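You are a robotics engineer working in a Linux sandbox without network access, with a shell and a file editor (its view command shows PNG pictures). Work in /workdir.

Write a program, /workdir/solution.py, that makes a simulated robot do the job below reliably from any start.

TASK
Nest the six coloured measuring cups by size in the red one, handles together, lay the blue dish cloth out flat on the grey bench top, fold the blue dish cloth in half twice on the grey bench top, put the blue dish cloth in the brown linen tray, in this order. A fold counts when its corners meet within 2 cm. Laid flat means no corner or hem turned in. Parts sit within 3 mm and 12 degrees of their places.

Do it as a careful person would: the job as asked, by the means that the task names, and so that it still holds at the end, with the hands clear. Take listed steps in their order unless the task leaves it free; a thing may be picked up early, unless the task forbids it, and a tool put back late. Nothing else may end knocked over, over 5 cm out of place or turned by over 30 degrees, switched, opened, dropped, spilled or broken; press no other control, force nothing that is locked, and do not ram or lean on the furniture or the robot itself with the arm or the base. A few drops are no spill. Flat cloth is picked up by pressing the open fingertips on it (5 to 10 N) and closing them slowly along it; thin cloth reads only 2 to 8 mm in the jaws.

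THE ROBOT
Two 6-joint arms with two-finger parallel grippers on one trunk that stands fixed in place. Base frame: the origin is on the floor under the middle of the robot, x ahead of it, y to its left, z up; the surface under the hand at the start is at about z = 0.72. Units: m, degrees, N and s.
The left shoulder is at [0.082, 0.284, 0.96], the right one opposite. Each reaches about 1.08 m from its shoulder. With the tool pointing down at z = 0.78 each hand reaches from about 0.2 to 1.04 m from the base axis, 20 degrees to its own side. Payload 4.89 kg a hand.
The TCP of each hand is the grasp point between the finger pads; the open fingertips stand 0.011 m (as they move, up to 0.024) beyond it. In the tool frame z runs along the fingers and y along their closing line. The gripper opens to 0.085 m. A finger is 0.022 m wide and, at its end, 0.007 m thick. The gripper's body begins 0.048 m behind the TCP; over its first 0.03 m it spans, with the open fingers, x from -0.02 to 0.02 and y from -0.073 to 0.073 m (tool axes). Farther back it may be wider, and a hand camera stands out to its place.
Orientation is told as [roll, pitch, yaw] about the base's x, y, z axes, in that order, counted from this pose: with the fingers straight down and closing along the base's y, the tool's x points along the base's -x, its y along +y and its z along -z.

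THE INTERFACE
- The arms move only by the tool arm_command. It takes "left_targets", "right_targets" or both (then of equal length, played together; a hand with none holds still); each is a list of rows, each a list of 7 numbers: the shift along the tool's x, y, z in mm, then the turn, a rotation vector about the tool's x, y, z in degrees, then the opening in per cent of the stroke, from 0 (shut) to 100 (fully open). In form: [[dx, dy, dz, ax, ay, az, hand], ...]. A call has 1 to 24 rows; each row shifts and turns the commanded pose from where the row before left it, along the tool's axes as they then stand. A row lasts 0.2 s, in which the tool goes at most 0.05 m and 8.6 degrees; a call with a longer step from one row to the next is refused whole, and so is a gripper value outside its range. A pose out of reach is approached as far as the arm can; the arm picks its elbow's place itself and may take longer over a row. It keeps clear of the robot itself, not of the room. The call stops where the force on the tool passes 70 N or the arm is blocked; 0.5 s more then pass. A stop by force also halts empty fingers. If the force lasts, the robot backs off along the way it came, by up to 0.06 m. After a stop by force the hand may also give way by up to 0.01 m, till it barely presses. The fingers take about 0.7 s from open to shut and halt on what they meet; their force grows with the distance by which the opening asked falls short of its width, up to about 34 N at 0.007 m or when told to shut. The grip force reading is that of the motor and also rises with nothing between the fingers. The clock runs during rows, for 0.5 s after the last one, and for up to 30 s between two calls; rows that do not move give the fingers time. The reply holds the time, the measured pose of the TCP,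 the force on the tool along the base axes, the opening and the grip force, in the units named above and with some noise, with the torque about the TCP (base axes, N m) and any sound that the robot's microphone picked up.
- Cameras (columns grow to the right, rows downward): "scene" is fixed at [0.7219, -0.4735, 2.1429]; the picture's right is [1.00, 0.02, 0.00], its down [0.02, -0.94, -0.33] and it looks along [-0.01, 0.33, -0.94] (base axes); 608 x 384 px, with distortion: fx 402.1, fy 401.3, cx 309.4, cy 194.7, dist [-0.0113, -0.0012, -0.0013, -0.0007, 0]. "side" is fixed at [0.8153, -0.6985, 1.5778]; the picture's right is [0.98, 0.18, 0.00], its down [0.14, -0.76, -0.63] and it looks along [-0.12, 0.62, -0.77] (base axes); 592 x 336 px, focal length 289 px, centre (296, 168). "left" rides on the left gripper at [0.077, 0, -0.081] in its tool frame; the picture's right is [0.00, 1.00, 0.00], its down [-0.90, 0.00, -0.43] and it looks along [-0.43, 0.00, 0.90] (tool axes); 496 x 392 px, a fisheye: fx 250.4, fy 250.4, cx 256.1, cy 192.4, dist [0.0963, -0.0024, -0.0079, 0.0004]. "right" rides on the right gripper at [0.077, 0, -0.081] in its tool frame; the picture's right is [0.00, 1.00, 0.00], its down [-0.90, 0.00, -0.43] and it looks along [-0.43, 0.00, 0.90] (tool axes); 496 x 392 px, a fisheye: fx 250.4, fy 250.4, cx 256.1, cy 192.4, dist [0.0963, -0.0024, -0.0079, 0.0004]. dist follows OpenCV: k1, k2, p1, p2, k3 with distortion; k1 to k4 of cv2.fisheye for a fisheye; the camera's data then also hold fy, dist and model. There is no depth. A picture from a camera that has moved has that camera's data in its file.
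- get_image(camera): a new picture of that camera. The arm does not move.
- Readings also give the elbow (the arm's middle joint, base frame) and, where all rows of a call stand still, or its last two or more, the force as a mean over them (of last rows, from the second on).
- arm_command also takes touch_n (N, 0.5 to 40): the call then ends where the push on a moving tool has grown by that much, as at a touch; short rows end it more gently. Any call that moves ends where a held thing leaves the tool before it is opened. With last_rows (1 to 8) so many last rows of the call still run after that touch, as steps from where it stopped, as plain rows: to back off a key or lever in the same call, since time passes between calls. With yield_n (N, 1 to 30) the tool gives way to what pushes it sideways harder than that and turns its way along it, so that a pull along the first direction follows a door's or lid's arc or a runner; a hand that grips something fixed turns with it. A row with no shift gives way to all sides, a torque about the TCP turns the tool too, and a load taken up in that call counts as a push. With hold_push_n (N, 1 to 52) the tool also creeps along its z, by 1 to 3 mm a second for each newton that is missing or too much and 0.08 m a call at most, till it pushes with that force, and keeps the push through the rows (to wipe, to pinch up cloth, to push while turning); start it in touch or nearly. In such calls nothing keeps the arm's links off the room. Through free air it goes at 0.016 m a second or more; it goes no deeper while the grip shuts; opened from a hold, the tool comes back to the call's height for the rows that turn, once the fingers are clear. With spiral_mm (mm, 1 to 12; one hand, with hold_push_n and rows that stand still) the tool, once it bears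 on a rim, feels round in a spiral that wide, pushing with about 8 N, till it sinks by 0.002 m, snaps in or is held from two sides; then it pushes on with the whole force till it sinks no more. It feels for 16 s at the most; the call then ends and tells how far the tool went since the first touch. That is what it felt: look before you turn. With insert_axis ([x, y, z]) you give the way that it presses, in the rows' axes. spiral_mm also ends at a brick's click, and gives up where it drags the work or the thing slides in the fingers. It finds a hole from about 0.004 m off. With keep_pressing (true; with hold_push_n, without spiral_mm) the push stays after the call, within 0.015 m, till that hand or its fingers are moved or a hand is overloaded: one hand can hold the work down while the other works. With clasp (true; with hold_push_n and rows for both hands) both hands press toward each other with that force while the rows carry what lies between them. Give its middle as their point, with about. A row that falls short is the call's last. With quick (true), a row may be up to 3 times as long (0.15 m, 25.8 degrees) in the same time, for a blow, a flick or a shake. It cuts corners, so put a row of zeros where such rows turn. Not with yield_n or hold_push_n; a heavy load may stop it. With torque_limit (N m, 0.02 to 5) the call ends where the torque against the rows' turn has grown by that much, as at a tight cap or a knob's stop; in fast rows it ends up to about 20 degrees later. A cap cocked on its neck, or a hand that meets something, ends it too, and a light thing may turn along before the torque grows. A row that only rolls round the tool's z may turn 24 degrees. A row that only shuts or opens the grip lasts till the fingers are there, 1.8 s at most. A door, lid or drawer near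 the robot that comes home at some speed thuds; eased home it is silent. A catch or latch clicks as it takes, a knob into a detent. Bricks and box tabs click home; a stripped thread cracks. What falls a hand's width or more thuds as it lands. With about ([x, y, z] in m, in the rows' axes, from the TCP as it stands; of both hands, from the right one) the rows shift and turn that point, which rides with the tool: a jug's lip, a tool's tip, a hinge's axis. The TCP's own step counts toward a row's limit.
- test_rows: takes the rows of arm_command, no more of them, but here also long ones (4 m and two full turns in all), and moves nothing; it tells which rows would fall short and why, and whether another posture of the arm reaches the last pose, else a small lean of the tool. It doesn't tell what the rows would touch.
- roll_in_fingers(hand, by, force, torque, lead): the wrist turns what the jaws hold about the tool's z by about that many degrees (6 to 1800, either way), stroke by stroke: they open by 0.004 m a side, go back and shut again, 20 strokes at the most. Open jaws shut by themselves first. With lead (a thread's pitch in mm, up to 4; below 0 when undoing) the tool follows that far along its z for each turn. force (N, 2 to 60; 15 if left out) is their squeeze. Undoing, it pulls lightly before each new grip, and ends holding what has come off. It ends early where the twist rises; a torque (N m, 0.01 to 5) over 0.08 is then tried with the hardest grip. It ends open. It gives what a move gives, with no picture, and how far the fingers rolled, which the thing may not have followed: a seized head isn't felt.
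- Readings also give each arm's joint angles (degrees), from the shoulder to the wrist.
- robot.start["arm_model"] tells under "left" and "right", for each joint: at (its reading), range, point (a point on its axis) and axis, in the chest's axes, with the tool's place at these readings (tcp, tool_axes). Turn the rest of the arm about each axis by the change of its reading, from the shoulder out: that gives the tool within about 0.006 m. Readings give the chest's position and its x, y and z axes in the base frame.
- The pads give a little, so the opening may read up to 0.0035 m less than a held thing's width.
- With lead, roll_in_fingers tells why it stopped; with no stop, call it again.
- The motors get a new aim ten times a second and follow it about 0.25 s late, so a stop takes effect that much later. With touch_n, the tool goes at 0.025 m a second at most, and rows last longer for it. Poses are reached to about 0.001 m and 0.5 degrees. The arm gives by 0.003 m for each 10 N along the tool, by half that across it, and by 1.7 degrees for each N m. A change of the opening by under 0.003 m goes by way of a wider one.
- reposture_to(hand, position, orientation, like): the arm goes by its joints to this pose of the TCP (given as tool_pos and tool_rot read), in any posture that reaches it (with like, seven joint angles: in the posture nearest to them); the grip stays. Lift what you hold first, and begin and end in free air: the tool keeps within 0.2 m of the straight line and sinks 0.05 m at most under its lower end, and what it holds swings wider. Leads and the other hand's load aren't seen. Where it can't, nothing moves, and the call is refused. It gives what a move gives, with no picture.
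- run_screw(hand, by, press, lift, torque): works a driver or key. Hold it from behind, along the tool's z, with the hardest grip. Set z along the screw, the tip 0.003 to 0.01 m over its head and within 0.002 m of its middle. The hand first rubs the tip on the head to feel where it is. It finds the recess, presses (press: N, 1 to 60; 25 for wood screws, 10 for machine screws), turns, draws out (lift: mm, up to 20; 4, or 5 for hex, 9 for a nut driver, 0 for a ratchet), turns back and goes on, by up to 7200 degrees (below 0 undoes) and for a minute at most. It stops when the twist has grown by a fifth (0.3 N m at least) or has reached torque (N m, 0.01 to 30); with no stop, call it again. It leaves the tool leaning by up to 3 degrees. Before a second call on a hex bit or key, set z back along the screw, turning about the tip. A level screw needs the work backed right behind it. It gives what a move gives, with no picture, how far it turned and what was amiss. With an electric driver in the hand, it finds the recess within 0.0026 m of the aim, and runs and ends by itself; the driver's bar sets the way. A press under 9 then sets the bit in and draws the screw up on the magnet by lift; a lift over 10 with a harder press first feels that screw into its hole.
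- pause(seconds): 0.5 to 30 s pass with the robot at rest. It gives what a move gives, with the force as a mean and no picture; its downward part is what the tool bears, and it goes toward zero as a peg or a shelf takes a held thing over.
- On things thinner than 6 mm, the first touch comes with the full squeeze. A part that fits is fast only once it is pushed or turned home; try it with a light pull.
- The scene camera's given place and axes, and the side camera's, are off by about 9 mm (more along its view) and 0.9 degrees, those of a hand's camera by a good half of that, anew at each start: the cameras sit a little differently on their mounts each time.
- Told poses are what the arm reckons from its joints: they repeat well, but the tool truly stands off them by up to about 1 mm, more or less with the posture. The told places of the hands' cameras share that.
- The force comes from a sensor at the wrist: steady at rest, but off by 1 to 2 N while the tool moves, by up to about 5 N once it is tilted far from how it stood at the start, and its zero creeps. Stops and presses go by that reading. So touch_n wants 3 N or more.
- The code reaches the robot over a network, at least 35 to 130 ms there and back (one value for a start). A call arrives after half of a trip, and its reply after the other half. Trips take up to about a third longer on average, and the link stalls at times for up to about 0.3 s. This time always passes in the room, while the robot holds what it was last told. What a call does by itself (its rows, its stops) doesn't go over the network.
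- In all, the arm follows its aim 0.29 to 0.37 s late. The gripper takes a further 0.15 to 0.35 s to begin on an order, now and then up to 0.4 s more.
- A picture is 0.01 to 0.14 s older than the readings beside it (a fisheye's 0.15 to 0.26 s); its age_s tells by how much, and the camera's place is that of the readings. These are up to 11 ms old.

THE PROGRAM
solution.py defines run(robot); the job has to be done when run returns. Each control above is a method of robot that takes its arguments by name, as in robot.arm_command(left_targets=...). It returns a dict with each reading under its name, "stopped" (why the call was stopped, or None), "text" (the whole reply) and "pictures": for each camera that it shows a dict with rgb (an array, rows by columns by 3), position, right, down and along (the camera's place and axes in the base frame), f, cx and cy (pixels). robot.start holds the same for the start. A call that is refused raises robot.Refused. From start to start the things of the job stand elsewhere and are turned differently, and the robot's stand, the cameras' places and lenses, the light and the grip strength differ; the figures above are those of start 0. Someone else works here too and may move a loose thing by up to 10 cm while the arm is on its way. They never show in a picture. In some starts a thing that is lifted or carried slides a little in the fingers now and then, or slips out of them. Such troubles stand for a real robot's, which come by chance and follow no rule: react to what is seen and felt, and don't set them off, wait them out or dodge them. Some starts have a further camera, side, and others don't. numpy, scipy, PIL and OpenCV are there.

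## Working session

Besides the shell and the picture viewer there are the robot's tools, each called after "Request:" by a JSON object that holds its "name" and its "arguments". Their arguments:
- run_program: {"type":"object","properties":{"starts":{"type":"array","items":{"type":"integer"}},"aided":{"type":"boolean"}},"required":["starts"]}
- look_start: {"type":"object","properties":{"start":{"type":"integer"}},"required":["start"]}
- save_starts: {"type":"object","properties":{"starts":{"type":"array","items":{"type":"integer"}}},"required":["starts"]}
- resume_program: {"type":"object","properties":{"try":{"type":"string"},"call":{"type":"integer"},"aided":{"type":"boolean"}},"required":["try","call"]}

Start 0 reads:
time_s: 0.0
left_tool_pos: [0.6867, 0.3846, 1.0522]
left_tool_rot: [0.0, 0.1, 0.0]
left_force: [0.0, 0.0, 0.0]
left_torque: [0.0, 0.0, 0.0]
left_finger_gap: 0.0852
left_grip_force: 0.0
left_joint angles: [-9.1, 17.5, 0.0, 82.9, 100.4, 90.0, -9.1]
left_elbow: [0.1881, 0.4331, 1.3648]
right_tool_pos: [0.6001, -0.1783, 0.9956]
right_tool_rot: [0.1, 0.1, 0.0]
right_force: [0.0, 0.0, 0.0]
right_torque: [0.0, 0.0, 0.0]
right_finger_gap: 0.0852
right_grip_force: 0.1
right_joint angles: [11.0, 14.7, 0.0, 95.2, 109.9, 89.9, 11.0]
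right_elbow: [0.1651, -0.3929, 1.3709]
chest position: [0.0, -0.0002, 0.96]
chest axes: [[1.0, -0.0004, 0.0], [0.0004, 1.0, 0.0], [0.0, 0.0, 1.0]]
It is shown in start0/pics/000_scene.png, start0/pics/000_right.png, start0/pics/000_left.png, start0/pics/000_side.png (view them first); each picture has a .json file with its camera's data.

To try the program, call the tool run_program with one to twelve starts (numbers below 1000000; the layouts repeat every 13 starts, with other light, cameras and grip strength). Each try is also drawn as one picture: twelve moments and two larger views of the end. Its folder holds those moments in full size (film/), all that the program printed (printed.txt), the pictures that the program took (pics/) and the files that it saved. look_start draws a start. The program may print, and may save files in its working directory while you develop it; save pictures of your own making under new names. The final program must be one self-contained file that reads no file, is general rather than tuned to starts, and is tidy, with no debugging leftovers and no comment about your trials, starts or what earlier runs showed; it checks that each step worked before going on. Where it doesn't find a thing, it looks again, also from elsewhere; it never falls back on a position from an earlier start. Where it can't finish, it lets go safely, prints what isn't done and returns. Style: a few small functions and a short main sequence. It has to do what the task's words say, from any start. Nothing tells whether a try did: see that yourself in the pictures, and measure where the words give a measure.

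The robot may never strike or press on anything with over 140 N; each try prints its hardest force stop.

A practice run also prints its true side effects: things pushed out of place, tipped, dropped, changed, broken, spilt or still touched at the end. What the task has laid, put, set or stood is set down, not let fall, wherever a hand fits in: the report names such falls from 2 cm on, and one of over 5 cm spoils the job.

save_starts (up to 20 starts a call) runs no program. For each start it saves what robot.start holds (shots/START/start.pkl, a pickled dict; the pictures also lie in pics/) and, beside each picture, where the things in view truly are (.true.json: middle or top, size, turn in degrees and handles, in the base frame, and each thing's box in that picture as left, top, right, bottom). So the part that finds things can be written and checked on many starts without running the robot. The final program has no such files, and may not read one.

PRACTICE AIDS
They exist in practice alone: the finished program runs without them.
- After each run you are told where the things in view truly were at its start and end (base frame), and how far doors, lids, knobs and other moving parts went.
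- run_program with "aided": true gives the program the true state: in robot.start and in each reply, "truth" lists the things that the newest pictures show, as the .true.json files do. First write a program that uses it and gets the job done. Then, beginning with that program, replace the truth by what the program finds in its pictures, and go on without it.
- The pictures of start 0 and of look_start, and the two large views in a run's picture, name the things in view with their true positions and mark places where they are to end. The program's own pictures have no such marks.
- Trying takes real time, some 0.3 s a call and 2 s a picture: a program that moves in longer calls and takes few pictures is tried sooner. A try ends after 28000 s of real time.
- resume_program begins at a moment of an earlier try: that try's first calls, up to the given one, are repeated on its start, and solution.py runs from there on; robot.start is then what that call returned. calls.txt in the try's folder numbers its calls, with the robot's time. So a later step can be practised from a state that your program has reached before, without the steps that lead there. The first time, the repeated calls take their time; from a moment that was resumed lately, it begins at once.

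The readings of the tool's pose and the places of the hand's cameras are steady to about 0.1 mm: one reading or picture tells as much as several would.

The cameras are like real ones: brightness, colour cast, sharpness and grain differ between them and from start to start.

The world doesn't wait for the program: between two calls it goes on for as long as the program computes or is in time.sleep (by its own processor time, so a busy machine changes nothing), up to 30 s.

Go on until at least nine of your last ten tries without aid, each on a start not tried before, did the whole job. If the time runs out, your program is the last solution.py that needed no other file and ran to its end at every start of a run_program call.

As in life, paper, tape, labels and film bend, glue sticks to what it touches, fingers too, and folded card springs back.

```bash
cd /workdir; ls -laR . | head -50; cat start0/pics/*.json; nproc; free -g; python3 -c "import numpy, scipy, cv2, PIL, sys; print(sys.version, numpy.__version__, scipy.__version__, cv2.__version__, PIL.__version__)"
```

```text
.:
total 16
drwxr-xr-x  4 agent agent 4096 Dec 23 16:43 .
drwxr-xr-x 22 root  root  4096 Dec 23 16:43 ..
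drwxr-xr-x  2 agent agent 4096 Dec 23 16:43 pics
drwxr-xr-x  3 agent agent 4096 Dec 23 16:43 start0

./pics:
total 8
drwxr-xr-x 2 agent agent 4096 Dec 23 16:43 .
drwxr-xr-x 4 agent agent 4096 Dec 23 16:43 ..

./start0:
total 12
drwxr-xr-x 3 agent agent 4096 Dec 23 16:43 .
drwxr-xr-x 4 agent agent 4096 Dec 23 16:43 ..
drwxr-xr-x 2 agent agent 4096 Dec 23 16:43 pics

./start0/pics:
total 1092
drwxr-xr-x 2 agent agent   4096 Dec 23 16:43 .
drwxr-xr-x 3 agent agent   4096 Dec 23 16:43 ..
-rw-r--r-- 1 agent agent    270 Jan  1  1970 000_left.json
-rw-r--r-- 1 agent agent 248689 Jan  1  1970 000_left.png
-rw-r--r-- 1 agent agent    269 Jan  1  1970 000_right.json
-rw-r--r-- 1 agent agent 257525 Jan  1  1970 000_right.png
-rw-r--r-- 1 agent agent    278 Jan  1  1970 000_scene.json
-rw-r--r-- 1 agent agent 306013 Jan  1  1970 000_scene.png
-rw-r--r-- 1 agent agent    198 Jan  1  1970 000_side.json
-rw-r--r-- 1 agent agent 277263 Jan  1  1970 000_side.png
{"position": [0.6097, 0.384, 1.1333], "right": [-0.0005, 1.0, 0.0017], "down": [0.903, -0.0003, 0.4297], "along": [0.4297, 0.0018, -0.903], "f": 250.4, "cx": 256.1, "cy": 192.4, "fy": 250.4, "dist": [0.0963, -0.0024, -0.0079, 0.0004], "model": "fisheye", "age_s": 0.181}{"position": [0.5244, -0.1786, 1.0767], "right": [-0.0015, 1.0, 0.0021], "down": [0.9028, 0.0005, 0.43], "along": [0.43, 0.0025, -0.9028], "f": 250.4, "cx": 256.1, "cy": 192.4, "fy": 250.4, "dist": [0.0963, -0.0024, -0.0079, 0.0004], "model": "fisheye", "age_s": 0.179}{"position": [0.7219, -0.4735, 2.1429], "right": [0.9997, 0.0248, 0.0], "down": [0.0234, -0.9426, -0.3331], "along": [-0.0083, 0.333, -0.9429], "f": 402.1, "cx": 309.4, "cy": 194.7, "fy": 401.3, "dist": [-0.0113, -0.0012, -0.0013, -0.0007, 0], "model": "radial", "age_s": 0.111}{"position": [0.8153, -0.6985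, 1.5778], "right": [0.9834, 0.1815, 0.0], "down": [0.1404, -0.7604, -0.6341], "along": [-0.1151, 0.6236, -0.7732], "f": 288.9, "cx": 296.0, "cy": 168.0, "age_s": 0.054}2
               total        used        free      shared  buff/cache   available
Mem:               3           0           3           0           0           3
Swap:              0           0           0
3.13.15 (main, Aug  5 2026, 12:25:43) [GCC 15.3.0] 2.3.5 1.16.1 4.12.0 12.3.0
```

View /workdir/start0/pics/000_scene.png

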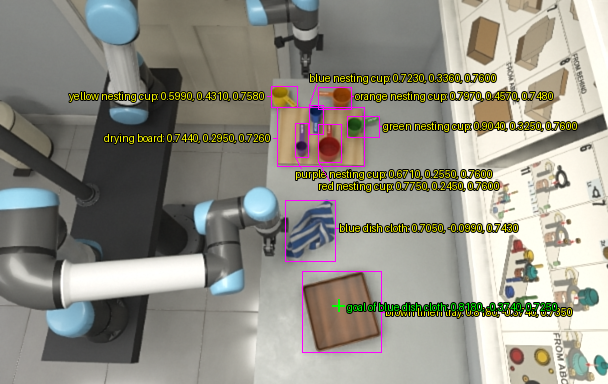

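View /workdir/start0/pics/000_right.png

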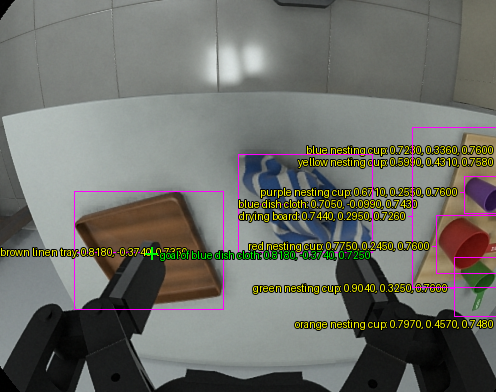

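View /workdir/start0/pics/000_left.png

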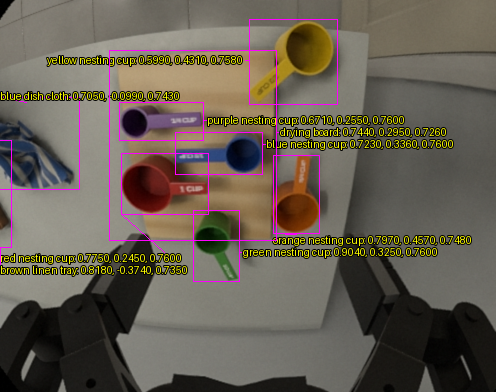

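View /workdir/start0/pics/000_side.png

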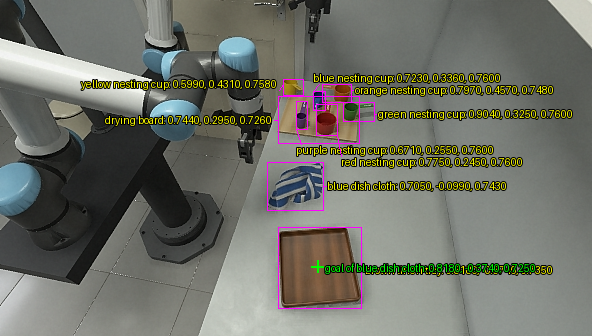

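Request:
{"name": "save_starts", "arguments": {"starts": [0,1,2,3,4,5,6,7,8,9,10,11,12,13,14,15,16,17,18,19]}}

```text
shots/0: start.pkl, pics/000_scene.true.json, pics/000_right.true.json, pics/000_left.true.json, pics/000_side.true.json
shots/1: start.pkl, pics/000_scene.true.json, pics/000_right.true.json, pics/000_left.true.json, pics/000_side.true.json
shots/2: start.pkl, pics/000_scene.true.json, pics/000_right.true.json, pics/000_left.true.json, pics/000_side.true.json
shots/3: start.pkl, pics/000_scene.true.json, pics/000_right.true.json, pics/000_left.true.json, pics/000_side.true.json
shots/4: start.pkl, pics/000_scene.true.json, pics/000_right.true.json, pics/000_left.true.json, pics/000_side.true.json
shots/5: start.pkl, pics/000_scene.true.json, pics/000_right.true.json, pics/000_left.true.json, pics/000_side.true.json
shots/6: start.pkl, pics/000_scene.true.json, pics/000_right.true.json, pics/000_left.true.json, pics/000_side.true.json
shots/7: start.pkl, pics/000_scene.true.json, pics/000_right.true.json, pics/000_left.true.json, pics/000_side.true.json
shots/8: start.pkl, pics/000_scene.true.json, pics/000_right.true.json, pics/000_left.true.json, pics/000_side.true.json
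shots/9: start.pkl, pics/000_scene.true.json, pics/000_right.true.json, pics/000_left.true.json, pics/000_side.true.json
shots/10: start.pkl, pics/000_scene.true.json, pics/000_right.true.json, pics/000_left.true.json, pics/000_side.true.json
shots/11: start.pkl, pics/000_scene.true.json, pics/000_right.true.json, pics/000_left.true.json, pics/000_side.true.json
shots/12: start.pkl, pics/000_scene.true.json, pics/000_right.true.json, pics/000_left.true.json, pics/000_side.true.json
shots/13: start.pkl, pics/000_scene.true.json, pics/000_right.true.json, pics/000_left.true.json, pics/000_side.true.json
shots/14: start.pkl, pics/000_scene.true.json, pics/000_right.true.json, pics/000_left.true.json, pics/000_side.true.json
shots/15: start.pkl, pics/000_scene.true.json, pics/000_right.true.json, pics/000_left.true.json, pics/000_side.true.json
shots/16: start.pkl, pics/000_scene.true.json, pics/000_right.true.json, pics/000_left.true.json, pics/000_side.true.json
shots/17: start.pkl, pics/000_scene.true.json, pics/000_right.true.json, pics/000_left.true.json, pics/000_side.true.json
shots/18: start.pkl, pics/000_scene.true.json, pics/000_right.true.json, pics/000_left.true.json, pics/000_side.true.json
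shots/19: start.pkl, pics/000_scene.true.json, pics/000_right.true.json, pics/000_left.true.json, pics/000_side.true.json
```

```bash
cd /workdir; ls shots/0/pics; cat shots/0/pics/000_scene.true.json; echo; python3 -c "
import pickle
s=pickle.load(open('shots/0/start.pkl','rb'))
for k,v in s.items():
    if k=='pictures':
        for c,p in v.items(): print(c,{a:(b if a!='rgb' else b.shape) for a,b in p.items()})
    else: print(k,':',v)
"
```

```text
000_left.json
000_left.png
000_left.true.json
000_right.json
000_right.png
000_right.true.json
000_scene.json
000_scene.png
000_scene.true.json
000_side.json
000_side.png
000_side.true.json
{"time_s": 0.0, "things": [{"name": "orange nesting cup", "centre": [0.797, 0.457, 0.748], "size": [0.137, 0.078, 0.056], "yaw": 177.0, "tilt": 0, "foot_top_z": [0.72, 0.776], "box": [318, 87, 351, 109]}, {"name": "yellow nesting cup", "centre": [0.599, 0.431, 0.758], "size": [0.133, 0.07, 0.056], "yaw": -48.0, "tilt": 12, "foot_top_z": [0.716, 0.8], "box": [271, 86, 297, 107]}, {"name": "green nesting cup", "centre": [0.904, 0.325, 0.76], "size": [0.129, 0.062, 0.056], "yaw": 19.0, "tilt": 0, "foot_top_z": [0.732, 0.788], "box": [347, 116, 379, 137]}, {"name": "blue nesting cup", "centre": [0.723, 0.336, 0.76], "size": [0.125, 0.054, 0.056], "yaw": -90.0, "tilt": 0, "foot_top_z": [0.732, 0.788], "box": [309, 105, 323, 134]}, {"name": "purple nesting cup", "centre": [0.671, 0.255, 0.76], "size": [0.121, 0.046, 0.056], "yaw": 90.0, "tilt": 0, "foot_top_z": [0.732, 0.788], "box": [295, 123, 308, 157]}, {"name": "blue dish cloth", "centre": [0.705, -0.099, 0.743], "corners": [[0.627, -0.202, 0.737], [0.799, -0.118, 0.721], [0.766, 0.028, 0.721], [0.627, -0.169, 0.737]], "top_z": 0.794, "own_corners": [[0.649, -0.088, 0.721], [0.642, -0.199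, 0.721], [0.696, -0.16, 0.721], [0.766, 0.028, 0.721]], "lies_open": 0.22, "box": [285, 200, 335, 261]}, {"name": "grey bench top", "top": [0.889, -0.04, 0.72], "size": [1.21, 0.69], "yaw": -90.0}, {"name": "linen tray", "top": [0.818, -0.374, 0.725], "size": [0.21, 0.21], "yaw": -75.0}, {"name": "drying board", "centre": [0.744, 0.295, 0.726], "size": [0.25, 0.335, 0.012], "yaw": -90.0, "tilt": 0, "foot_top_z": [0.72, 0.732], "box": [277, 107, 364, 166]}, {"name": "red nesting cup", "centre": [0.775, 0.245, 0.76], "size": [0.141, 0.086, 0.056], "yaw": 90.0, "tilt": 0, "foot_top_z": [0.732, 0.788], "box": [318, 124, 341, 162]}, {"name": "brown linen tray", "centre": [0.818, -0.374, 0.735], "size": [0.22, 0.22, 0.03], "yaw": -75.0, "tilt": 0, "foot_top_z": [0.72, 0.75], "box": [302, 271, 381, 352]}]}
stopped : None
text : time_s: 0.0
left_tool_pos: [0.6867, 0.3846, 1.0522]
left_tool_rot: [0.0, 0.1, 0.0]
left_force: [0.0, 0.0, 0.0]
left_torque: [0.0, 0.0, 0.0]
left_finger_gap: 0.0852
left_grip_force: 0.0
left_joint angles: [-9.1, 17.5, 0.0, 82.9, 100.4, 90.0, -9.1]
left_elbow: [0.1881, 0.4331, 1.3648]
right_tool_pos: [0.6001, -0.1783, 0.9956]
right_tool_rot: [0.1, 0.1, 0.0]
right_force: [0.0, 0.0, 0.0]
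right_torque: [0.0, 0.0, 0.0]
right_finger_gap: 0.0852
right_grip_force: 0.1
right_joint angles: [11.0, 14.7, 0.0, 95.2, 109.9, 89.9, 11.0]
right_elbow: [0.1651, -0.3929, 1.3709]
chest position: [0.0, -0.0002, 0.96]
chest axes: [[1.0, -0.0004, 0.0], [0.0004, 1.0, 0.0], [0.0, 0.0, 1.0]]
time_s : 0.0
left_tool_pos : [0.6867, 0.3846, 1.0522]
left_tool_rot : [0.0, 0.1, 0.0]
left_force : [0.0, 0.0, 0.0]
left_torque : [0.0, 0.0, 0.0]
left_finger_gap : 0.0852
left_grip_force : 0.0
left_joint angles : [-9.1, 17.5, 0.0, 82.9, 100.4, 90.0, -9.1]
left_elbow : [0.1881, 0.4331, 1.3648]
right_tool_pos : [0.6001, -0.1783, 0.9956]
right_tool_rot : [0.1, 0.1, 0.0]
right_force : [0.0, 0.0, 0.0]
right_torque : [0.0, 0.0, 0.0]
right_finger_gap : 0.0852
right_grip_force : 0.1
right_joint angles : [11.0, 14.7, 0.0, 95.2, 109.9, 89.9, 11.0]
right_elbow : [0.1651, -0.3929, 1.3709]
chest position : [0.0, -0.0002, 0.96]
chest axes : [[1.0, -0.0004, 0.0], [0.0004, 1.0, 0.0], [0.0, 0.0, 1.0]]
scene {'position': array([ 0.7219, -0.4735,  2.1429]), 'right': array([0.9997, 0.0248, 0.    ]), 'down': array([ 0.0234, -0.9426, -0.3331]), 'along': array([-0.0083,  0.333 , -0.9429]), 'f': 402.1, 'cx': 309.4, 'cy': 194.7, 'fy': 401.3, 'dist': array([-0.0113, -0.0012, -0.0013, -0.0007,  0.    ]), 'model': 'radial', 'age_s': 0.111, 'rgb': (384, 608, 3)}
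right {'position': array([ 0.5244, -0.1786,  1.0767]), 'right': array([-0.0015,  1.    ,  0.0021]), 'down': array([9.028e-01, 5.000e-04, 4.300e-01]), 'along': array([ 0.43  ,  0.0025, -0.9028]), 'f': 250.4, 'cx': 256.1, 'cy': 192.4, 'fy': 250.4, 'dist': array([ 0.0963, -0.0024, -0.0079,  0.0004]), 'model': 'fisheye', 'age_s': 0.179, 'rgb': (392, 496, 3)}
left {'position': array([0.6097, 0.384 , 1.1333]), 'right': array([-5.0e-04,  1.0e+00,  1.7e-03]), 'down': array([ 9.030e-01, -3.000e-04,  4.297e-01]), 'along': array([ 0.4297,  0.0018, -0.903 ]), 'f': 250.4, 'cx': 256.1, 'cy': 192.4, 'fy': 250.4, 'dist': array([ 0.0963, -0.0024, -0.0079,  0.0004]), 'model': 'fisheye', 'age_s': 0.181, 'rgb': (392, 496, 3)}
side {'position': array([ 0.8153, -0.6985,  1.5778]), 'right': array([0.9834, 0.1815, 0.    ]), 'down': array([ 0.1404, -0.7604, -0.6341]), 'along': array([-0.1151,  0.6236, -0.7732]), 'f': 288.9, 'cx': 296.0, 'cy': 168.0, 'age_s': 0.054, 'rgb': (336, 592, 3)}
arm_model : {'left': {'at': [-9.1, 17.51, 0.0, 82.92, 100.36, 90.02, -9.12], 'range': [[-170.0, 170.0], [-95.0, 112.0], [0.0, 0.0], [2.0, 164.0], [-66.0, 273.0], [-170.0, 170.0], [-175.0, 175.0]], 'point': [[0.06, 0.42, 0.0], [0.0818, 0.2837, 0.0], [0.0818, 0.2837, 0.0], [0.1874, 0.4333, 0.4053], [0.568, 0.4943, 0.3344], [0.5881, 0.3689, 0.3344], [0.6867, 0.3847, 0.2342]], 'axis': [[0.0, 0.0, -1.0], [-0.1581, 0.9874, 0.0], [0.0, 0.0, 0.0], [-0.1581, 0.9874, 0.0], [0.1581, -0.9874, 0.0], [0.9874, 0.1581, -0.0012], [0.0012, -0.0001, 1.0]], 'slides': [False, False, False, False, False, False, False], 'tcp': [0.6866, 0.3847, 0.0922], 'tool_axes': [[-1.0, 0.0003, 0.0012], [0.0003, 1.0, 0.0001], [-0.0012, 0.0001, -1.0]]}, 'right': {'at': [11.02, 14.74, 0.0, 95.15, 109.85, 89.93, 10.99], 'range': [[-170.0, 170.0], [-95.0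, 112.0], [0.0, 0.0], [2.0, 164.0], [-66.0, 273.0], [-170.0, 170.0], [-175.0, 175.0]], 'point': [[0.06, -0.42, 0.0], [0.0336, -0.2845, 0.0], [0.0336, -0.2845, 0.0], [0.1648, -0.3925, 0.411], [0.5266, -0.322, 0.2776], [0.5024, -0.1973, 0.2776], [0.6004, -0.1781, 0.1775]], 'axis': [[0.0, 0.0, 1.0], [-0.1911, 0.9816, 0.0], [0.0, 0.0, 0.0], [-0.1911, 0.9816, 0.0], [0.1911, -0.9816, 0.0], [-0.9816, -0.1911, 0.0008], [-0.001, 0.001, -1.0]], 'slides': [False, False, False, False, False, False, False], 'tcp': [0.6003, -0.178, 0.0355], 'tool_axes': [[-1.0, -0.0006, 0.001], [-0.0006, 1.0, 0.001], [-0.001, 0.001, -1.0]]}}
```

```bash
cd /workdir; python3 -c "
import pickle,json
for i in range(20):
    s=pickle.load(open(f'shots/{i}/start.pkl','rb'))
    t=json.load(open(f'shots/{i}/pics/000_scene.true.json'))
    print('=====',i,list(s['pictures']), s['left_tool_pos'], s['right_tool_pos'], s['chest position'], s['pictures']['scene']['position'], s['pictures']['scene']['rgb'].shape, s['pictures']['scene']['f'], s['pictures']['left']['f'], s['pictures']['left']['rgb'].shape, s['pictures']['left'].get('model'))
    if i<14:
      for th in sorted(t['things'],key=lambda a:a['name']):
        print('  ',{k:v for k,v in th.items() if k not in ('box','corners')}.values())
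" | sed 's/dict_values//'
```

```text
===== 0 ['scene', 'right', 'left', 'side'] [0.6867, 0.3846, 1.0522] [0.6001, -0.1783, 0.9956] [0.0, -0.0002, 0.96] [ 0.7219 -0.4735  2.1429] (384, 608, 3) 402.1 250.4 (392, 496, 3) fisheye
   (['blue dish cloth', [0.705, -0.099, 0.743], 0.794, [[0.649, -0.088, 0.721], [0.642, -0.199, 0.721], [0.696, -0.16, 0.721], [0.766, 0.028, 0.721]], 0.22])
   (['blue nesting cup', [0.723, 0.336, 0.76], [0.125, 0.054, 0.056], -90.0, 0, [0.732, 0.788]])
   (['brown linen tray', [0.818, -0.374, 0.735], [0.22, 0.22, 0.03], -75.0, 0, [0.72, 0.75]])
   (['drying board', [0.744, 0.295, 0.726], [0.25, 0.335, 0.012], -90.0, 0, [0.72, 0.732]])
   (['green nesting cup', [0.904, 0.325, 0.76], [0.129, 0.062, 0.056], 19.0, 0, [0.732, 0.788]])
   (['grey bench top', [0.889, -0.04, 0.72], [1.21, 0.69], -90.0])
   (['linen tray', [0.818, -0.374, 0.725], [0.21, 0.21], -75.0])
   (['orange nesting cup', [0.797, 0.457, 0.748], [0.137, 0.078, 0.056], 177.0, 0, [0.72, 0.776]])
   (['purple nesting cup', [0.671, 0.255, 0.76], [0.121, 0.046, 0.056], 90.0, 0, [0.732, 0.788]])
   (['red nesting cup', [0.775, 0.245, 0.76], [0.141, 0.086, 0.056], 90.0, 0, [0.732, 0.788]])
   (['yellow nesting cup', [0.599, 0.431, 0.758], [0.133, 0.07, 0.056], -48.0, 12, [0.716, 0.8]])
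===== 1 ['scene', 'right', 'left', 'side'] [0.5091, 0.2349, 1.0875] [0.6634, -0.256, 1.0392] [-0.0, -0.0001, 0.9599] [ 0.7361 -0.2035  1.898 ] (384, 608, 3) 334.1 250.4 (392, 496, 3) fisheye
   (['blue dish cloth', [0.612, -0.096, 0.741], 0.794, [[0.55, -0.092, 0.721], [0.564, -0.186, 0.721], [0.636, -0.17, 0.721], [0.697, 0.012, 0.721]], 0.22])
   (['blue nesting cup', [0.623, 0.336, 0.76], [0.125, 0.054, 0.056], -90.0, 0, [0.732, 0.788]])
   (['brown linen tray', [0.718, -0.419, 0.735], [0.22, 0.22, 0.03], -90.0, 0, [0.72, 0.75]])
   (['drying board', [0.644, 0.295, 0.726], [0.25, 0.335, 0.012], -90.0, 0, [0.72, 0.732]])
   (['green nesting cup', [0.827, 0.186, 0.76], [0.129, 0.062, 0.056], -31.0, 0, [0.732, 0.788]])
   (['grey bench top', [0.789, -0.04, 0.72], [1.21, 0.69], -90.0])
   (['linen tray', [0.718, -0.419, 0.725], [0.21, 0.21], -90.0])
   (['orange nesting cup', [0.764, 0.463, 0.75], [0.137, 0.078, 0.056], 46.0, 14, [0.705, 0.796]])
   (['purple nesting cup', [0.571, 0.255, 0.76], [0.121, 0.046, 0.056], 90.0, 0, [0.732, 0.788]])
   (['red nesting cup', [0.675, 0.245, 0.76], [0.141, 0.086, 0.056], 90.0, 0, [0.732, 0.788]])
   (['yellow nesting cup', [0.519, 0.34, 0.76], [0.133, 0.07, 0.056], -90.0, 0, [0.732, 0.788]])
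===== 2 ['scene', 'right', 'left', 'side'] [0.5461, 0.3903, 1.0614] [0.5865, -0.118, 0.9942] [0.0, -0.0001, 0.9601] [ 0.8411 -0.0129  1.8137] (384, 608, 3) 418.2 250.4 (392, 496, 3) fisheye
   (['blue dish cloth', [0.646, -0.014, 0.74], 0.779, [[0.592, -0.044, 0.721], [0.643, -0.118, 0.721], [0.68, -0.081, 0.721], [0.668, 0.14, 0.721]], 0.23])
   (['blue nesting cup', [0.623, 0.436, 0.76], [0.125, 0.054, 0.056], -90.0, 0, [0.732, 0.788]])
   (['brown linen tray', [0.749, -0.273, 0.735], [0.22, 0.22, 0.03], -67.0, 0, [0.72, 0.75]])
   (['drying board', [0.644, 0.395, 0.726], [0.25, 0.335, 0.012], -90.0, 0, [0.72, 0.732]])
   (['green nesting cup', [0.808, 0.251, 0.748], [0.129, 0.062, 0.056], 16.0, 0, [0.72, 0.776]])
   (['grey bench top', [0.789, 0.06, 0.72], [1.21, 0.69], -90.0])
   (['linen tray', [0.749, -0.273, 0.725], [0.21, 0.21], -67.0])
   (['orange nesting cup', [0.727, 0.442, 0.76], [0.137, 0.078, 0.056], -90.0, 0, [0.732, 0.788]])
   (['purple nesting cup', [0.522, 0.221, 0.748], [0.121, 0.046, 0.056], -130.0, 0, [0.72, 0.776]])
   (['red nesting cup', [0.675, 0.345, 0.76], [0.141, 0.086, 0.056], 90.0, 0, [0.732, 0.788]])
   (['yellow nesting cup', [0.491, 0.374, 0.76], [0.133, 0.07, 0.056], -71.0, 0, [0.732, 0.788]])
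===== 3 ['scene', 'right', 'left', 'side'] [0.5761, 0.3142, 1.0589] [0.5475, -0.1169, 1.0768] [0.0001, 0.0002, 0.9599] [ 0.677  -0.3208  1.7663] (384, 608, 3) 328.3 250.4 (392, 496, 3) fisheye
   (['blue dish cloth', [0.627, -0.032, 0.74], 0.784, [[0.583, -0.053, 0.721], [0.633, -0.136, 0.721], [0.658, -0.094, 0.722], [0.652, 0.131, 0.723]], 0.24])
   (['blue nesting cup', [0.673, 0.386, 0.76], [0.125, 0.054, 0.056], -90.0, 0, [0.732, 0.788]])
   (['brown linen tray', [0.717, -0.298, 0.735], [0.22, 0.22, 0.03], -85.0, 0, [0.72, 0.75]])
   (['drying board', [0.694, 0.345, 0.726], [0.25, 0.335, 0.012], -90.0, 0, [0.72, 0.732]])
   (['green nesting cup', [0.87, 0.181, 0.748], [0.129, 0.062, 0.056], -15.0, 15, [0.704, 0.792]])
   (['grey bench top', [0.839, 0.01, 0.72], [1.21, 0.69], -90.0])
   (['linen tray', [0.717, -0.298, 0.725], [0.21, 0.21], -85.0])
   (['orange nesting cup', [0.777, 0.392, 0.76], [0.137, 0.078, 0.056], -90.0, 0, [0.732, 0.788]])
   (['purple nesting cup', [0.605, 0.278, 0.76], [0.121, 0.046, 0.056], 2.0, 0, [0.732, 0.788]])
   (['red nesting cup', [0.725, 0.295, 0.76], [0.141, 0.086, 0.056], 90.0, 0, [0.732, 0.788]])
   (['yellow nesting cup', [0.557, 0.446, 0.76], [0.133, 0.07, 0.056], 18.0, 0, [0.732, 0.788]])
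===== 4 ['scene', 'right', 'left', 'side'] [0.6193, 0.2867, 1.0032] [0.5381, -0.1575, 1.0537] [-0.0, -0.0, 0.9599] [0.8359 0.2155 1.866 ] (384, 608, 3) 319.9 250.4 (392, 496, 3) fisheye
   (['blue dish cloth', [0.816, -0.108, 0.741], 0.779, [[0.771, -0.133, 0.721], [0.848, -0.199, 0.721], [0.855, -0.168, 0.724], [0.787, 0.044, 0.721]], 0.23])
   (['blue nesting cup', [0.722, 0.42, 0.76], [0.125, 0.054, 0.056], 100.0, 0, [0.732, 0.788]])
   (['drying board', [0.744, 0.295, 0.726], [0.25, 0.335, 0.012], -90.0, 0, [0.72, 0.732]])
   (['green nesting cup', [0.946, 0.225, 0.748], [0.129, 0.062, 0.056], -94.0, 0, [0.72, 0.776]])
   (['grey bench top', [0.889, -0.04, 0.72], [1.21, 0.69], -90.0])
   (['linen tray', [0.884, -0.346, 0.725], [0.21, 0.21], -101.0])
   (['orange nesting cup', [0.889, 0.425, 0.76], [0.137, 0.078, 0.056], 139.0, 0, [0.732, 0.788]])
   (['purple nesting cup', [0.671, 0.255, 0.76], [0.121, 0.046, 0.056], 90.0, 0, [0.732, 0.788]])
   (['red nesting cup', [0.775, 0.245, 0.76], [0.141, 0.086, 0.056], 90.0, 0, [0.732, 0.788]])
   (['yellow nesting cup', [0.608, 0.478, 0.747], [0.133, 0.07, 0.056], 95.0, 13, [0.703, 0.79]])
===== 5 ['scene', 'right', 'left', 'side'] [0.5725, 0.2759, 1.094] [0.5361, -0.1622, 1.0473] [-0.0001, -0.0001, 0.9599] [ 0.753  -0.4241  1.846 ] (384, 608, 3) 301.8 250.4 (392, 496, 3) fisheye
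   (['blue dish cloth', [0.709, -0.074, 0.743], 0.787, [[0.656, -0.065, 0.721], [0.662, -0.158, 0.721], [0.694, -0.155, 0.721], [0.805, 0.047, 0.721]], 0.23])
   (['blue nesting cup', [0.723, 0.336, 0.76], [0.125, 0.054, 0.056], -90.0, 0, [0.732, 0.788]])
   (['drying board', [0.744, 0.295, 0.726], [0.25, 0.335, 0.012], -90.0, 0, [0.72, 0.732]])
   (['green nesting cup', [0.915, 0.224, 0.76], [0.129, 0.062, 0.056], -33.0, 0, [0.732, 0.788]])
   (['grey bench top', [0.889, -0.04, 0.72], [1.21, 0.69], -90.0])
   (['linen tray', [0.832, -0.434, 0.725], [0.21, 0.21], -128.0])
   (['orange nesting cup', [0.862, 0.414, 0.76], [0.137, 0.078, 0.056], 3.0, 0, [0.732, 0.788]])
   (['purple nesting cup', [0.615, 0.231, 0.76], [0.121, 0.046, 0.056], 102.0, 0, [0.732, 0.788]])
   (['red nesting cup', [0.775, 0.245, 0.76], [0.141, 0.086, 0.056], 90.0, 0, [0.732, 0.788]])
   (['yellow nesting cup', [0.605, 0.402, 0.76], [0.133, 0.07, 0.056], -27.0, 0, [0.732, 0.788]])
===== 6 ['scene', 'right', 'left', 'side'] [0.6477, 0.4049, 1.0226] [0.5493, -0.1119, 0.9968] [0.0001, 0.0001, 0.9601] [ 0.7799 -0.3109  2.2073] (384, 608, 3) 513.5 250.4 (392, 496, 3) fisheye
   (['blue dish cloth', [0.64, -0.016, 0.744], 0.792, [[0.579, -0.019, 0.721], [0.61, -0.12, 0.721], [0.645, -0.099, 0.721], [0.682, 0.144, 0.725]], 0.22])
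   (['blue nesting cup', [0.573, 0.386, 0.76], [0.125, 0.054, 0.056], -90.0, 0, [0.732, 0.788]])
   (['brown linen tray', [0.591, -0.346, 0.735], [0.22, 0.22, 0.03], -65.0, 0, [0.72, 0.75]])
   (['drying board', [0.594, 0.345, 0.726], [0.25, 0.335, 0.012], -90.0, 0, [0.72, 0.732]])
   (['green nesting cup', [0.78, 0.254, 0.76], [0.129, 0.062, 0.056], 40.0, 0, [0.732, 0.788]])
   (['grey bench top', [0.739, 0.01, 0.72], [1.21, 0.69], -90.0])
   (['linen tray', [0.591, -0.346, 0.725], [0.21, 0.21], -65.0])
   (['orange nesting cup', [0.682, 0.491, 0.76], [0.137, 0.078, 0.056], 75.0, 0, [0.732, 0.788]])
   (['purple nesting cup', [0.506, 0.228, 0.76], [0.121, 0.046, 0.056], -131.0, 0, [0.732, 0.788]])
   (['red nesting cup', [0.625, 0.295, 0.76], [0.141, 0.086, 0.056], 90.0, 0, [0.732, 0.788]])
   (['yellow nesting cup', [0.459, 0.408, 0.76], [0.133, 0.07, 0.056], -128.0, 0, [0.732, 0.788]])
===== 7 ['scene', 'right', 'left', 'side'] [0.5927, 0.3377, 1.0029] [0.6165, -0.1392, 0.9911] [-0.0001, 0.0001, 0.9601] [0.5045 0.0209 1.8787] (384, 608, 3) 443.8 250.4 (392, 496, 3) fisheye
   (['blue dish cloth', [0.659, -0.074, 0.746], 0.79, [[0.61, -0.081, 0.721], [0.637, -0.179, 0.721], [0.691, -0.15, 0.721], [0.715, 0.044, 0.721]], 0.2])
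   (['blue nesting cup', [0.573, 0.386, 0.76], [0.125, 0.054, 0.056], -90.0, 0, [0.732, 0.788]])
   (['brown linen tray', [0.712, -0.358, 0.735], [0.22, 0.22, 0.03], -105.0, 0, [0.72, 0.75]])
   (['drying board', [0.594, 0.345, 0.726], [0.25, 0.335, 0.012], -90.0, 0, [0.72, 0.732]])
   (['green nesting cup', [0.812, 0.194, 0.738], [0.129, 0.062, 0.056], -33.0, 36, [0.678, 0.799]])
   (['grey bench top', [0.739, 0.01, 0.72], [1.21, 0.69], -90.0])
   (['linen tray', [0.712, -0.358, 0.725], [0.21, 0.21], -105.0])
   (['orange nesting cup', [0.677, 0.392, 0.76], [0.137, 0.078, 0.056], -90.0, 0, [0.732, 0.788]])
   (['purple nesting cup', [0.515, 0.234, 0.748], [0.121, 0.046, 0.056], 96.0, 0, [0.72, 0.776]])
   (['red nesting cup', [0.625, 0.295, 0.76], [0.141, 0.086, 0.056], 90.0, 0, [0.732, 0.788]])
   (['yellow nesting cup', [0.452, 0.46, 0.76], [0.133, 0.07, 0.056], 100.0, 0, [0.732, 0.788]])
===== 8 ['scene', 'right', 'left', 'side'] [0.6829, 0.4307, 1.0466] [0.5739, -0.161, 1.0187] [0.0001, 0.0, 0.96] [ 0.6357 -0.3352  1.8159] (384, 608, 3) 316.7 250.4 (392, 496, 3) fisheye
   (['blue dish cloth', [0.712, -0.09, 0.744], 0.789, [[0.659, -0.12, 0.721], [0.708, -0.211, 0.721], [0.734, -0.145, 0.721], [0.715, 0.06, 0.721]], 0.23])
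   (['blue nesting cup', [0.623, 0.336, 0.76], [0.125, 0.054, 0.056], -90.0, 0, [0.732, 0.788]])
   (['brown linen tray', [0.728, -0.39, 0.735], [0.22, 0.22, 0.03], -75.0, 0, [0.72, 0.75]])
   (['drying board', [0.644, 0.295, 0.726], [0.25, 0.335, 0.012], -90.0, 0, [0.72, 0.732]])
   (['green nesting cup', [0.874, 0.315, 0.748], [0.129, 0.062, 0.056], -17.0, 0, [0.72, 0.776]])
   (['grey bench top', [0.789, -0.04, 0.72], [1.21, 0.69], -90.0])
   (['linen tray', [0.728, -0.39, 0.725], [0.21, 0.21], -75.0])
   (['orange nesting cup', [0.727, 0.342, 0.76], [0.137, 0.078, 0.056], -90.0, 0, [0.732, 0.788]])
   (['purple nesting cup', [0.552, 0.186, 0.76], [0.121, 0.046, 0.056], 148.0, 0, [0.732, 0.788]])
   (['red nesting cup', [0.675, 0.245, 0.76], [0.141, 0.086, 0.056], 90.0, 0, [0.732, 0.788]])
   (['yellow nesting cup', [0.509, 0.376, 0.76], [0.133, 0.07, 0.056], -108.0, 0, [0.732, 0.788]])
===== 9 ['scene', 'right', 'left', 'side'] [0.672, 0.3828, 1.0318] [0.5486, -0.1148, 1.0745] [-0.0, -0.0, 0.9602] [ 0.7625 -0.0245  1.8998] (384, 608, 3) 462.9 250.4 (392, 496, 3) fisheye
   (['blue dish cloth', [0.726, -0.073, 0.745], 0.796, [[0.673, -0.088, 0.721], [0.732, -0.165, 0.721], [0.756, -0.129, 0.721], [0.743, 0.065, 0.721]], 0.21])
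   (['blue nesting cup', [0.623, 0.336, 0.76], [0.125, 0.054, 0.056], -90.0, 0, [0.732, 0.788]])
   (['brown linen tray', [0.648, -0.357, 0.735], [0.22, 0.22, 0.03], -79.0, 0, [0.72, 0.75]])
   (['drying board', [0.644, 0.295, 0.726], [0.25, 0.335, 0.012], -90.0, 0, [0.72, 0.732]])
   (['green nesting cup', [0.873, 0.241, 0.748], [0.129, 0.062, 0.056], 22.0, 0, [0.72, 0.776]])
   (['grey bench top', [0.789, -0.04, 0.72], [1.21, 0.69], -90.0])
   (['linen tray', [0.648, -0.357, 0.725], [0.21, 0.21], -79.0])
   (['orange nesting cup', [0.761, 0.472, 0.75], [0.137, 0.078, 0.056], 44.0, 11, [0.708, 0.793]])
   (['purple nesting cup', [0.53, 0.255, 0.76], [0.121, 0.046, 0.056], 104.0, 0, [0.732, 0.788]])
   (['red nesting cup', [0.675, 0.245, 0.76], [0.141, 0.086, 0.056], 90.0, 0, [0.732, 0.788]])
   (['yellow nesting cup', [0.505, 0.433, 0.76], [0.133, 0.07, 0.056], 84.0, 0, [0.732, 0.788]])
===== 10 ['scene', 'right', 'left', 'side'] [0.5832, 0.3193, 1.0631] [0.543, -0.1387, 1.0299] [0.0001, 0.0001, 0.9601] [0.8329 0.0118 1.8993] (384, 608, 3) 397.1 250.4 (392, 496, 3) fisheye
   (['blue dish cloth', [0.744, -0.044, 0.744], 0.795, [[0.686, -0.055, 0.721], [0.726, -0.14, 0.721], [0.78, -0.11, 0.721], [0.755, 0.093, 0.731]], 0.2])
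   (['blue nesting cup', [0.723, 0.336, 0.76], [0.125, 0.054, 0.056], -90.0, 0, [0.732, 0.788]])
   (['drying board', [0.744, 0.295, 0.726], [0.25, 0.335, 0.012], -90.0, 0, [0.72, 0.732]])
   (['green nesting cup', [0.971, 0.198, 0.745], [0.129, 0.062, 0.056], 11.0, 15, [0.7, 0.79]])
   (['grey bench top', [0.889, -0.04, 0.72], [1.21, 0.69], -90.0])
   (['linen tray', [0.796, -0.427, 0.725], [0.21, 0.21], -70.0])
   (['orange nesting cup', [0.85, 0.412, 0.76], [0.137, 0.078, 0.056], 28.0, 0, [0.732, 0.788]])
   (['purple nesting cup', [0.683, 0.182, 0.76], [0.121, 0.046, 0.056], -98.0, 0, [0.732, 0.788]])
   (['red nesting cup', [0.775, 0.245, 0.76], [0.141, 0.086, 0.056], 90.0, 0, [0.732, 0.788]])
   (['yellow nesting cup', [0.583, 0.335, 0.76], [0.133, 0.07, 0.056], 100.0, 0, [0.732, 0.788]])
===== 11 ['scene', 'right', 'left', 'side'] [0.6829, 0.3936, 1.0319] [0.5355, -0.1652, 1.063] [0.0001, -0.0002, 0.96] [ 0.7444 -0.106   1.9156] (384, 608, 3) 302.6 250.4 (392, 496, 3) fisheye
   (['blue dish cloth', [0.716, -0.066, 0.742], 0.782, [[0.662, -0.059, 0.721], [0.678, -0.152, 0.721], [0.703, -0.136, 0.722], [0.819, 0.02, 0.721]], 0.22])
   (['blue nesting cup', [0.716, 0.415, 0.76], [0.125, 0.054, 0.056], 83.0, 0, [0.732, 0.788]])
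   (['drying board', [0.744, 0.295, 0.726], [0.25, 0.335, 0.012], -90.0, 0, [0.72, 0.732]])
   (['green nesting cup', [0.863, 0.166, 0.76], [0.129, 0.062, 0.056], -91.0, 0, [0.732, 0.788]])
   (['grey bench top', [0.889, -0.04, 0.72], [1.21, 0.69], -90.0])
   (['linen tray', [0.87, -0.423, 0.725], [0.21, 0.21], -121.0])
   (['orange nesting cup', [0.85, 0.443, 0.756], [0.137, 0.078, 0.056], -9.0, 12, [0.718, 0.794]])
   (['purple nesting cup', [0.624, 0.184, 0.76], [0.121, 0.046, 0.056], -179.0, 0, [0.732, 0.788]])
   (['red nesting cup', [0.775, 0.245, 0.76], [0.141, 0.086, 0.056], 90.0, 0, [0.732, 0.788]])
   (['yellow nesting cup', [0.588, 0.375, 0.76], [0.133, 0.07, 0.056], 86.0, 0, [0.732, 0.788]])
===== 12 ['scene', 'right', 'left', 'side'] [0.5452, 0.3199, 1.0162] [0.6952, -0.2492, 1.0168] [0.0, 0.0001, 0.9601] [ 0.7796 -0.1299  1.8853] (384, 608, 3) 397.4 250.4 (392, 496, 3) fisheye
   (['blue dish cloth', [0.609, -0.072, 0.744], 0.79, [[0.556, -0.075, 0.721], [0.601, -0.155, 0.721], [0.615, -0.127, 0.721], [0.649, 0.063, 0.721]], 0.22])
   (['blue nesting cup', [0.623, 0.336, 0.76], [0.125, 0.054, 0.056], -90.0, 0, [0.732, 0.788]])
   (['brown linen tray', [0.727, -0.394, 0.735], [0.22, 0.22, 0.03], -124.0, 0, [0.72, 0.75]])
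   (['drying board', [0.644, 0.295, 0.726], [0.25, 0.335, 0.012], -90.0, 0, [0.72, 0.732]])
   (['green nesting cup', [0.876, 0.231, 0.738], [0.129, 0.062, 0.056], -14.0, 36, [0.676, 0.801]])
   (['grey bench top', [0.789, -0.04, 0.72], [1.21, 0.69], -90.0])
   (['linen tray', [0.727, -0.394, 0.725], [0.21, 0.21], -124.0])
   (['orange nesting cup', [0.727, 0.342, 0.76], [0.137, 0.078, 0.056], -90.0, 0, [0.732, 0.788]])
   (['purple nesting cup', [0.511, 0.265, 0.76], [0.121, 0.046, 0.056], 161.0, 0, [0.732, 0.788]])
   (['red nesting cup', [0.675, 0.245, 0.76], [0.141, 0.086, 0.056], 90.0, 0, [0.732, 0.788]])
   (['yellow nesting cup', [0.491, 0.425, 0.76], [0.133, 0.07, 0.056], 95.0, 0, [0.732, 0.788]])
===== 13 ['scene', 'right', 'left', 'side'] [0.6489, 0.3456, 1.0486] [0.5462, -0.1262, 1.0363] [-0.0001, -0.0, 0.96] [ 0.5504 -0.188   1.8464] (384, 608, 3) 324.6 250.4 (392, 496, 3) fisheye
   (['blue dish cloth', [0.705, -0.099, 0.743], 0.794, [[0.649, -0.088, 0.721], [0.642, -0.199, 0.721], [0.696, -0.16, 0.721], [0.766, 0.028, 0.721]], 0.22])
   (['blue nesting cup', [0.723, 0.336, 0.76], [0.125, 0.054, 0.056], -90.0, 0, [0.732, 0.788]])
   (['drying board', [0.744, 0.295, 0.726], [0.25, 0.335, 0.012], -90.0, 0, [0.72, 0.732]])
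   (['green nesting cup', [0.904, 0.325, 0.76], [0.129, 0.062, 0.056], 19.0, 0, [0.732, 0.788]])
   (['grey bench top', [0.889, -0.04, 0.72], [1.21, 0.69], -90.0])
   (['linen tray', [0.818, -0.374, 0.725], [0.21, 0.21], -75.0])
   (['orange nesting cup', [0.797, 0.457, 0.748], [0.137, 0.078, 0.056], 177.0, 0, [0.72, 0.776]])
   (['purple nesting cup', [0.671, 0.255, 0.76], [0.121, 0.046, 0.056], 90.0, 0, [0.732, 0.788]])
   (['red nesting cup', [0.775, 0.245, 0.76], [0.141, 0.086, 0.056], 90.0, 0, [0.732, 0.788]])
   (['yellow nesting cup', [0.599, 0.431, 0.758], [0.133, 0.07, 0.056], -48.0, 12, [0.716, 0.8]])
===== 14 ['scene', 'right', 'left', 'side'] [0.6354, 0.362, 1.0428] [0.5391, -0.1549, 1.0704] [-0.0, 0.0001, 0.96] [ 0.7622 -0.0132  1.9175] (384, 608, 3) 473.2 250.4 (392, 496, 3) fisheye
===== 15 ['scene', 'right', 'left', 'side'] [0.5382, 0.3891, 1.0693] [0.6403, -0.0856, 1.0053] [-0.0002, -0.0, 0.9601] [0.8325 0.1312 1.8143] (384, 608, 3) 500.0 250.4 (392, 496, 3) fisheye
===== 16 ['scene', 'right', 'left', 'side'] [0.6089, 0.3368, 1.0411] [0.555, -0.0787, 1.0118] [0.0, -0.0001, 0.9601] [ 0.7176 -0.0189  1.838 ] (384, 608, 3) 365.2 250.4 (392, 496, 3) fisheye
===== 17 ['scene', 'right', 'left', 'side'] [0.5583, 0.2773, 0.9999] [0.6172, -0.1935, 1.0889] [-0.0002, -0.0002, 0.9602] [0.7893 0.1015 1.8842] (384, 608, 3) 321.0 250.4 (392, 496, 3) fisheye
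===== 18 ['scene', 'right', 'left', 'side'] [0.5966, 0.3379, 1.067] [0.5759, -0.1538, 1.0111] [0.0001, -0.0, 0.9602] [0.7892 0.1976 1.8759] (384, 608, 3) 307.2 250.4 (392, 496, 3) fisheye
===== 19 ['scene', 'right', 'left', 'side'] [0.6245, 0.4316, 1.0464] [0.5539, -0.0852, 1.0307] [0.0001, 0.0, 0.96] [0.1138 0.1185 2.1793] (384, 608, 3) 513.5 250.4 (392, 496, 3) fisheye
```

```bash
cd /workdir; mkdir -p view; python3 -c "
import pickle,cv2,numpy as np
ims=[]
for i in range(20):
    s=pickle.load(open(f'shots/{i}/start.pkl','rb'))
    im=s['pictures']['scene']['rgb'][:,:,::-1].copy()
    im=cv2.resize(im,(608,384))
    cv2.putText(im,str(i),(10,30),0,1,(0,0,255),2)
    ims.append(im)
cv2.imwrite('view/sc0.png',np.vstack([np.hstack(ims[j*3:j*3+3]) for j in range(3)]))
cv2.imwrite('view/sc1.png',np.vstack([np.hstack(ims[9+j*3:9+j*3+3]) for j in range(3)]))
"
```

```text
(no output)
```

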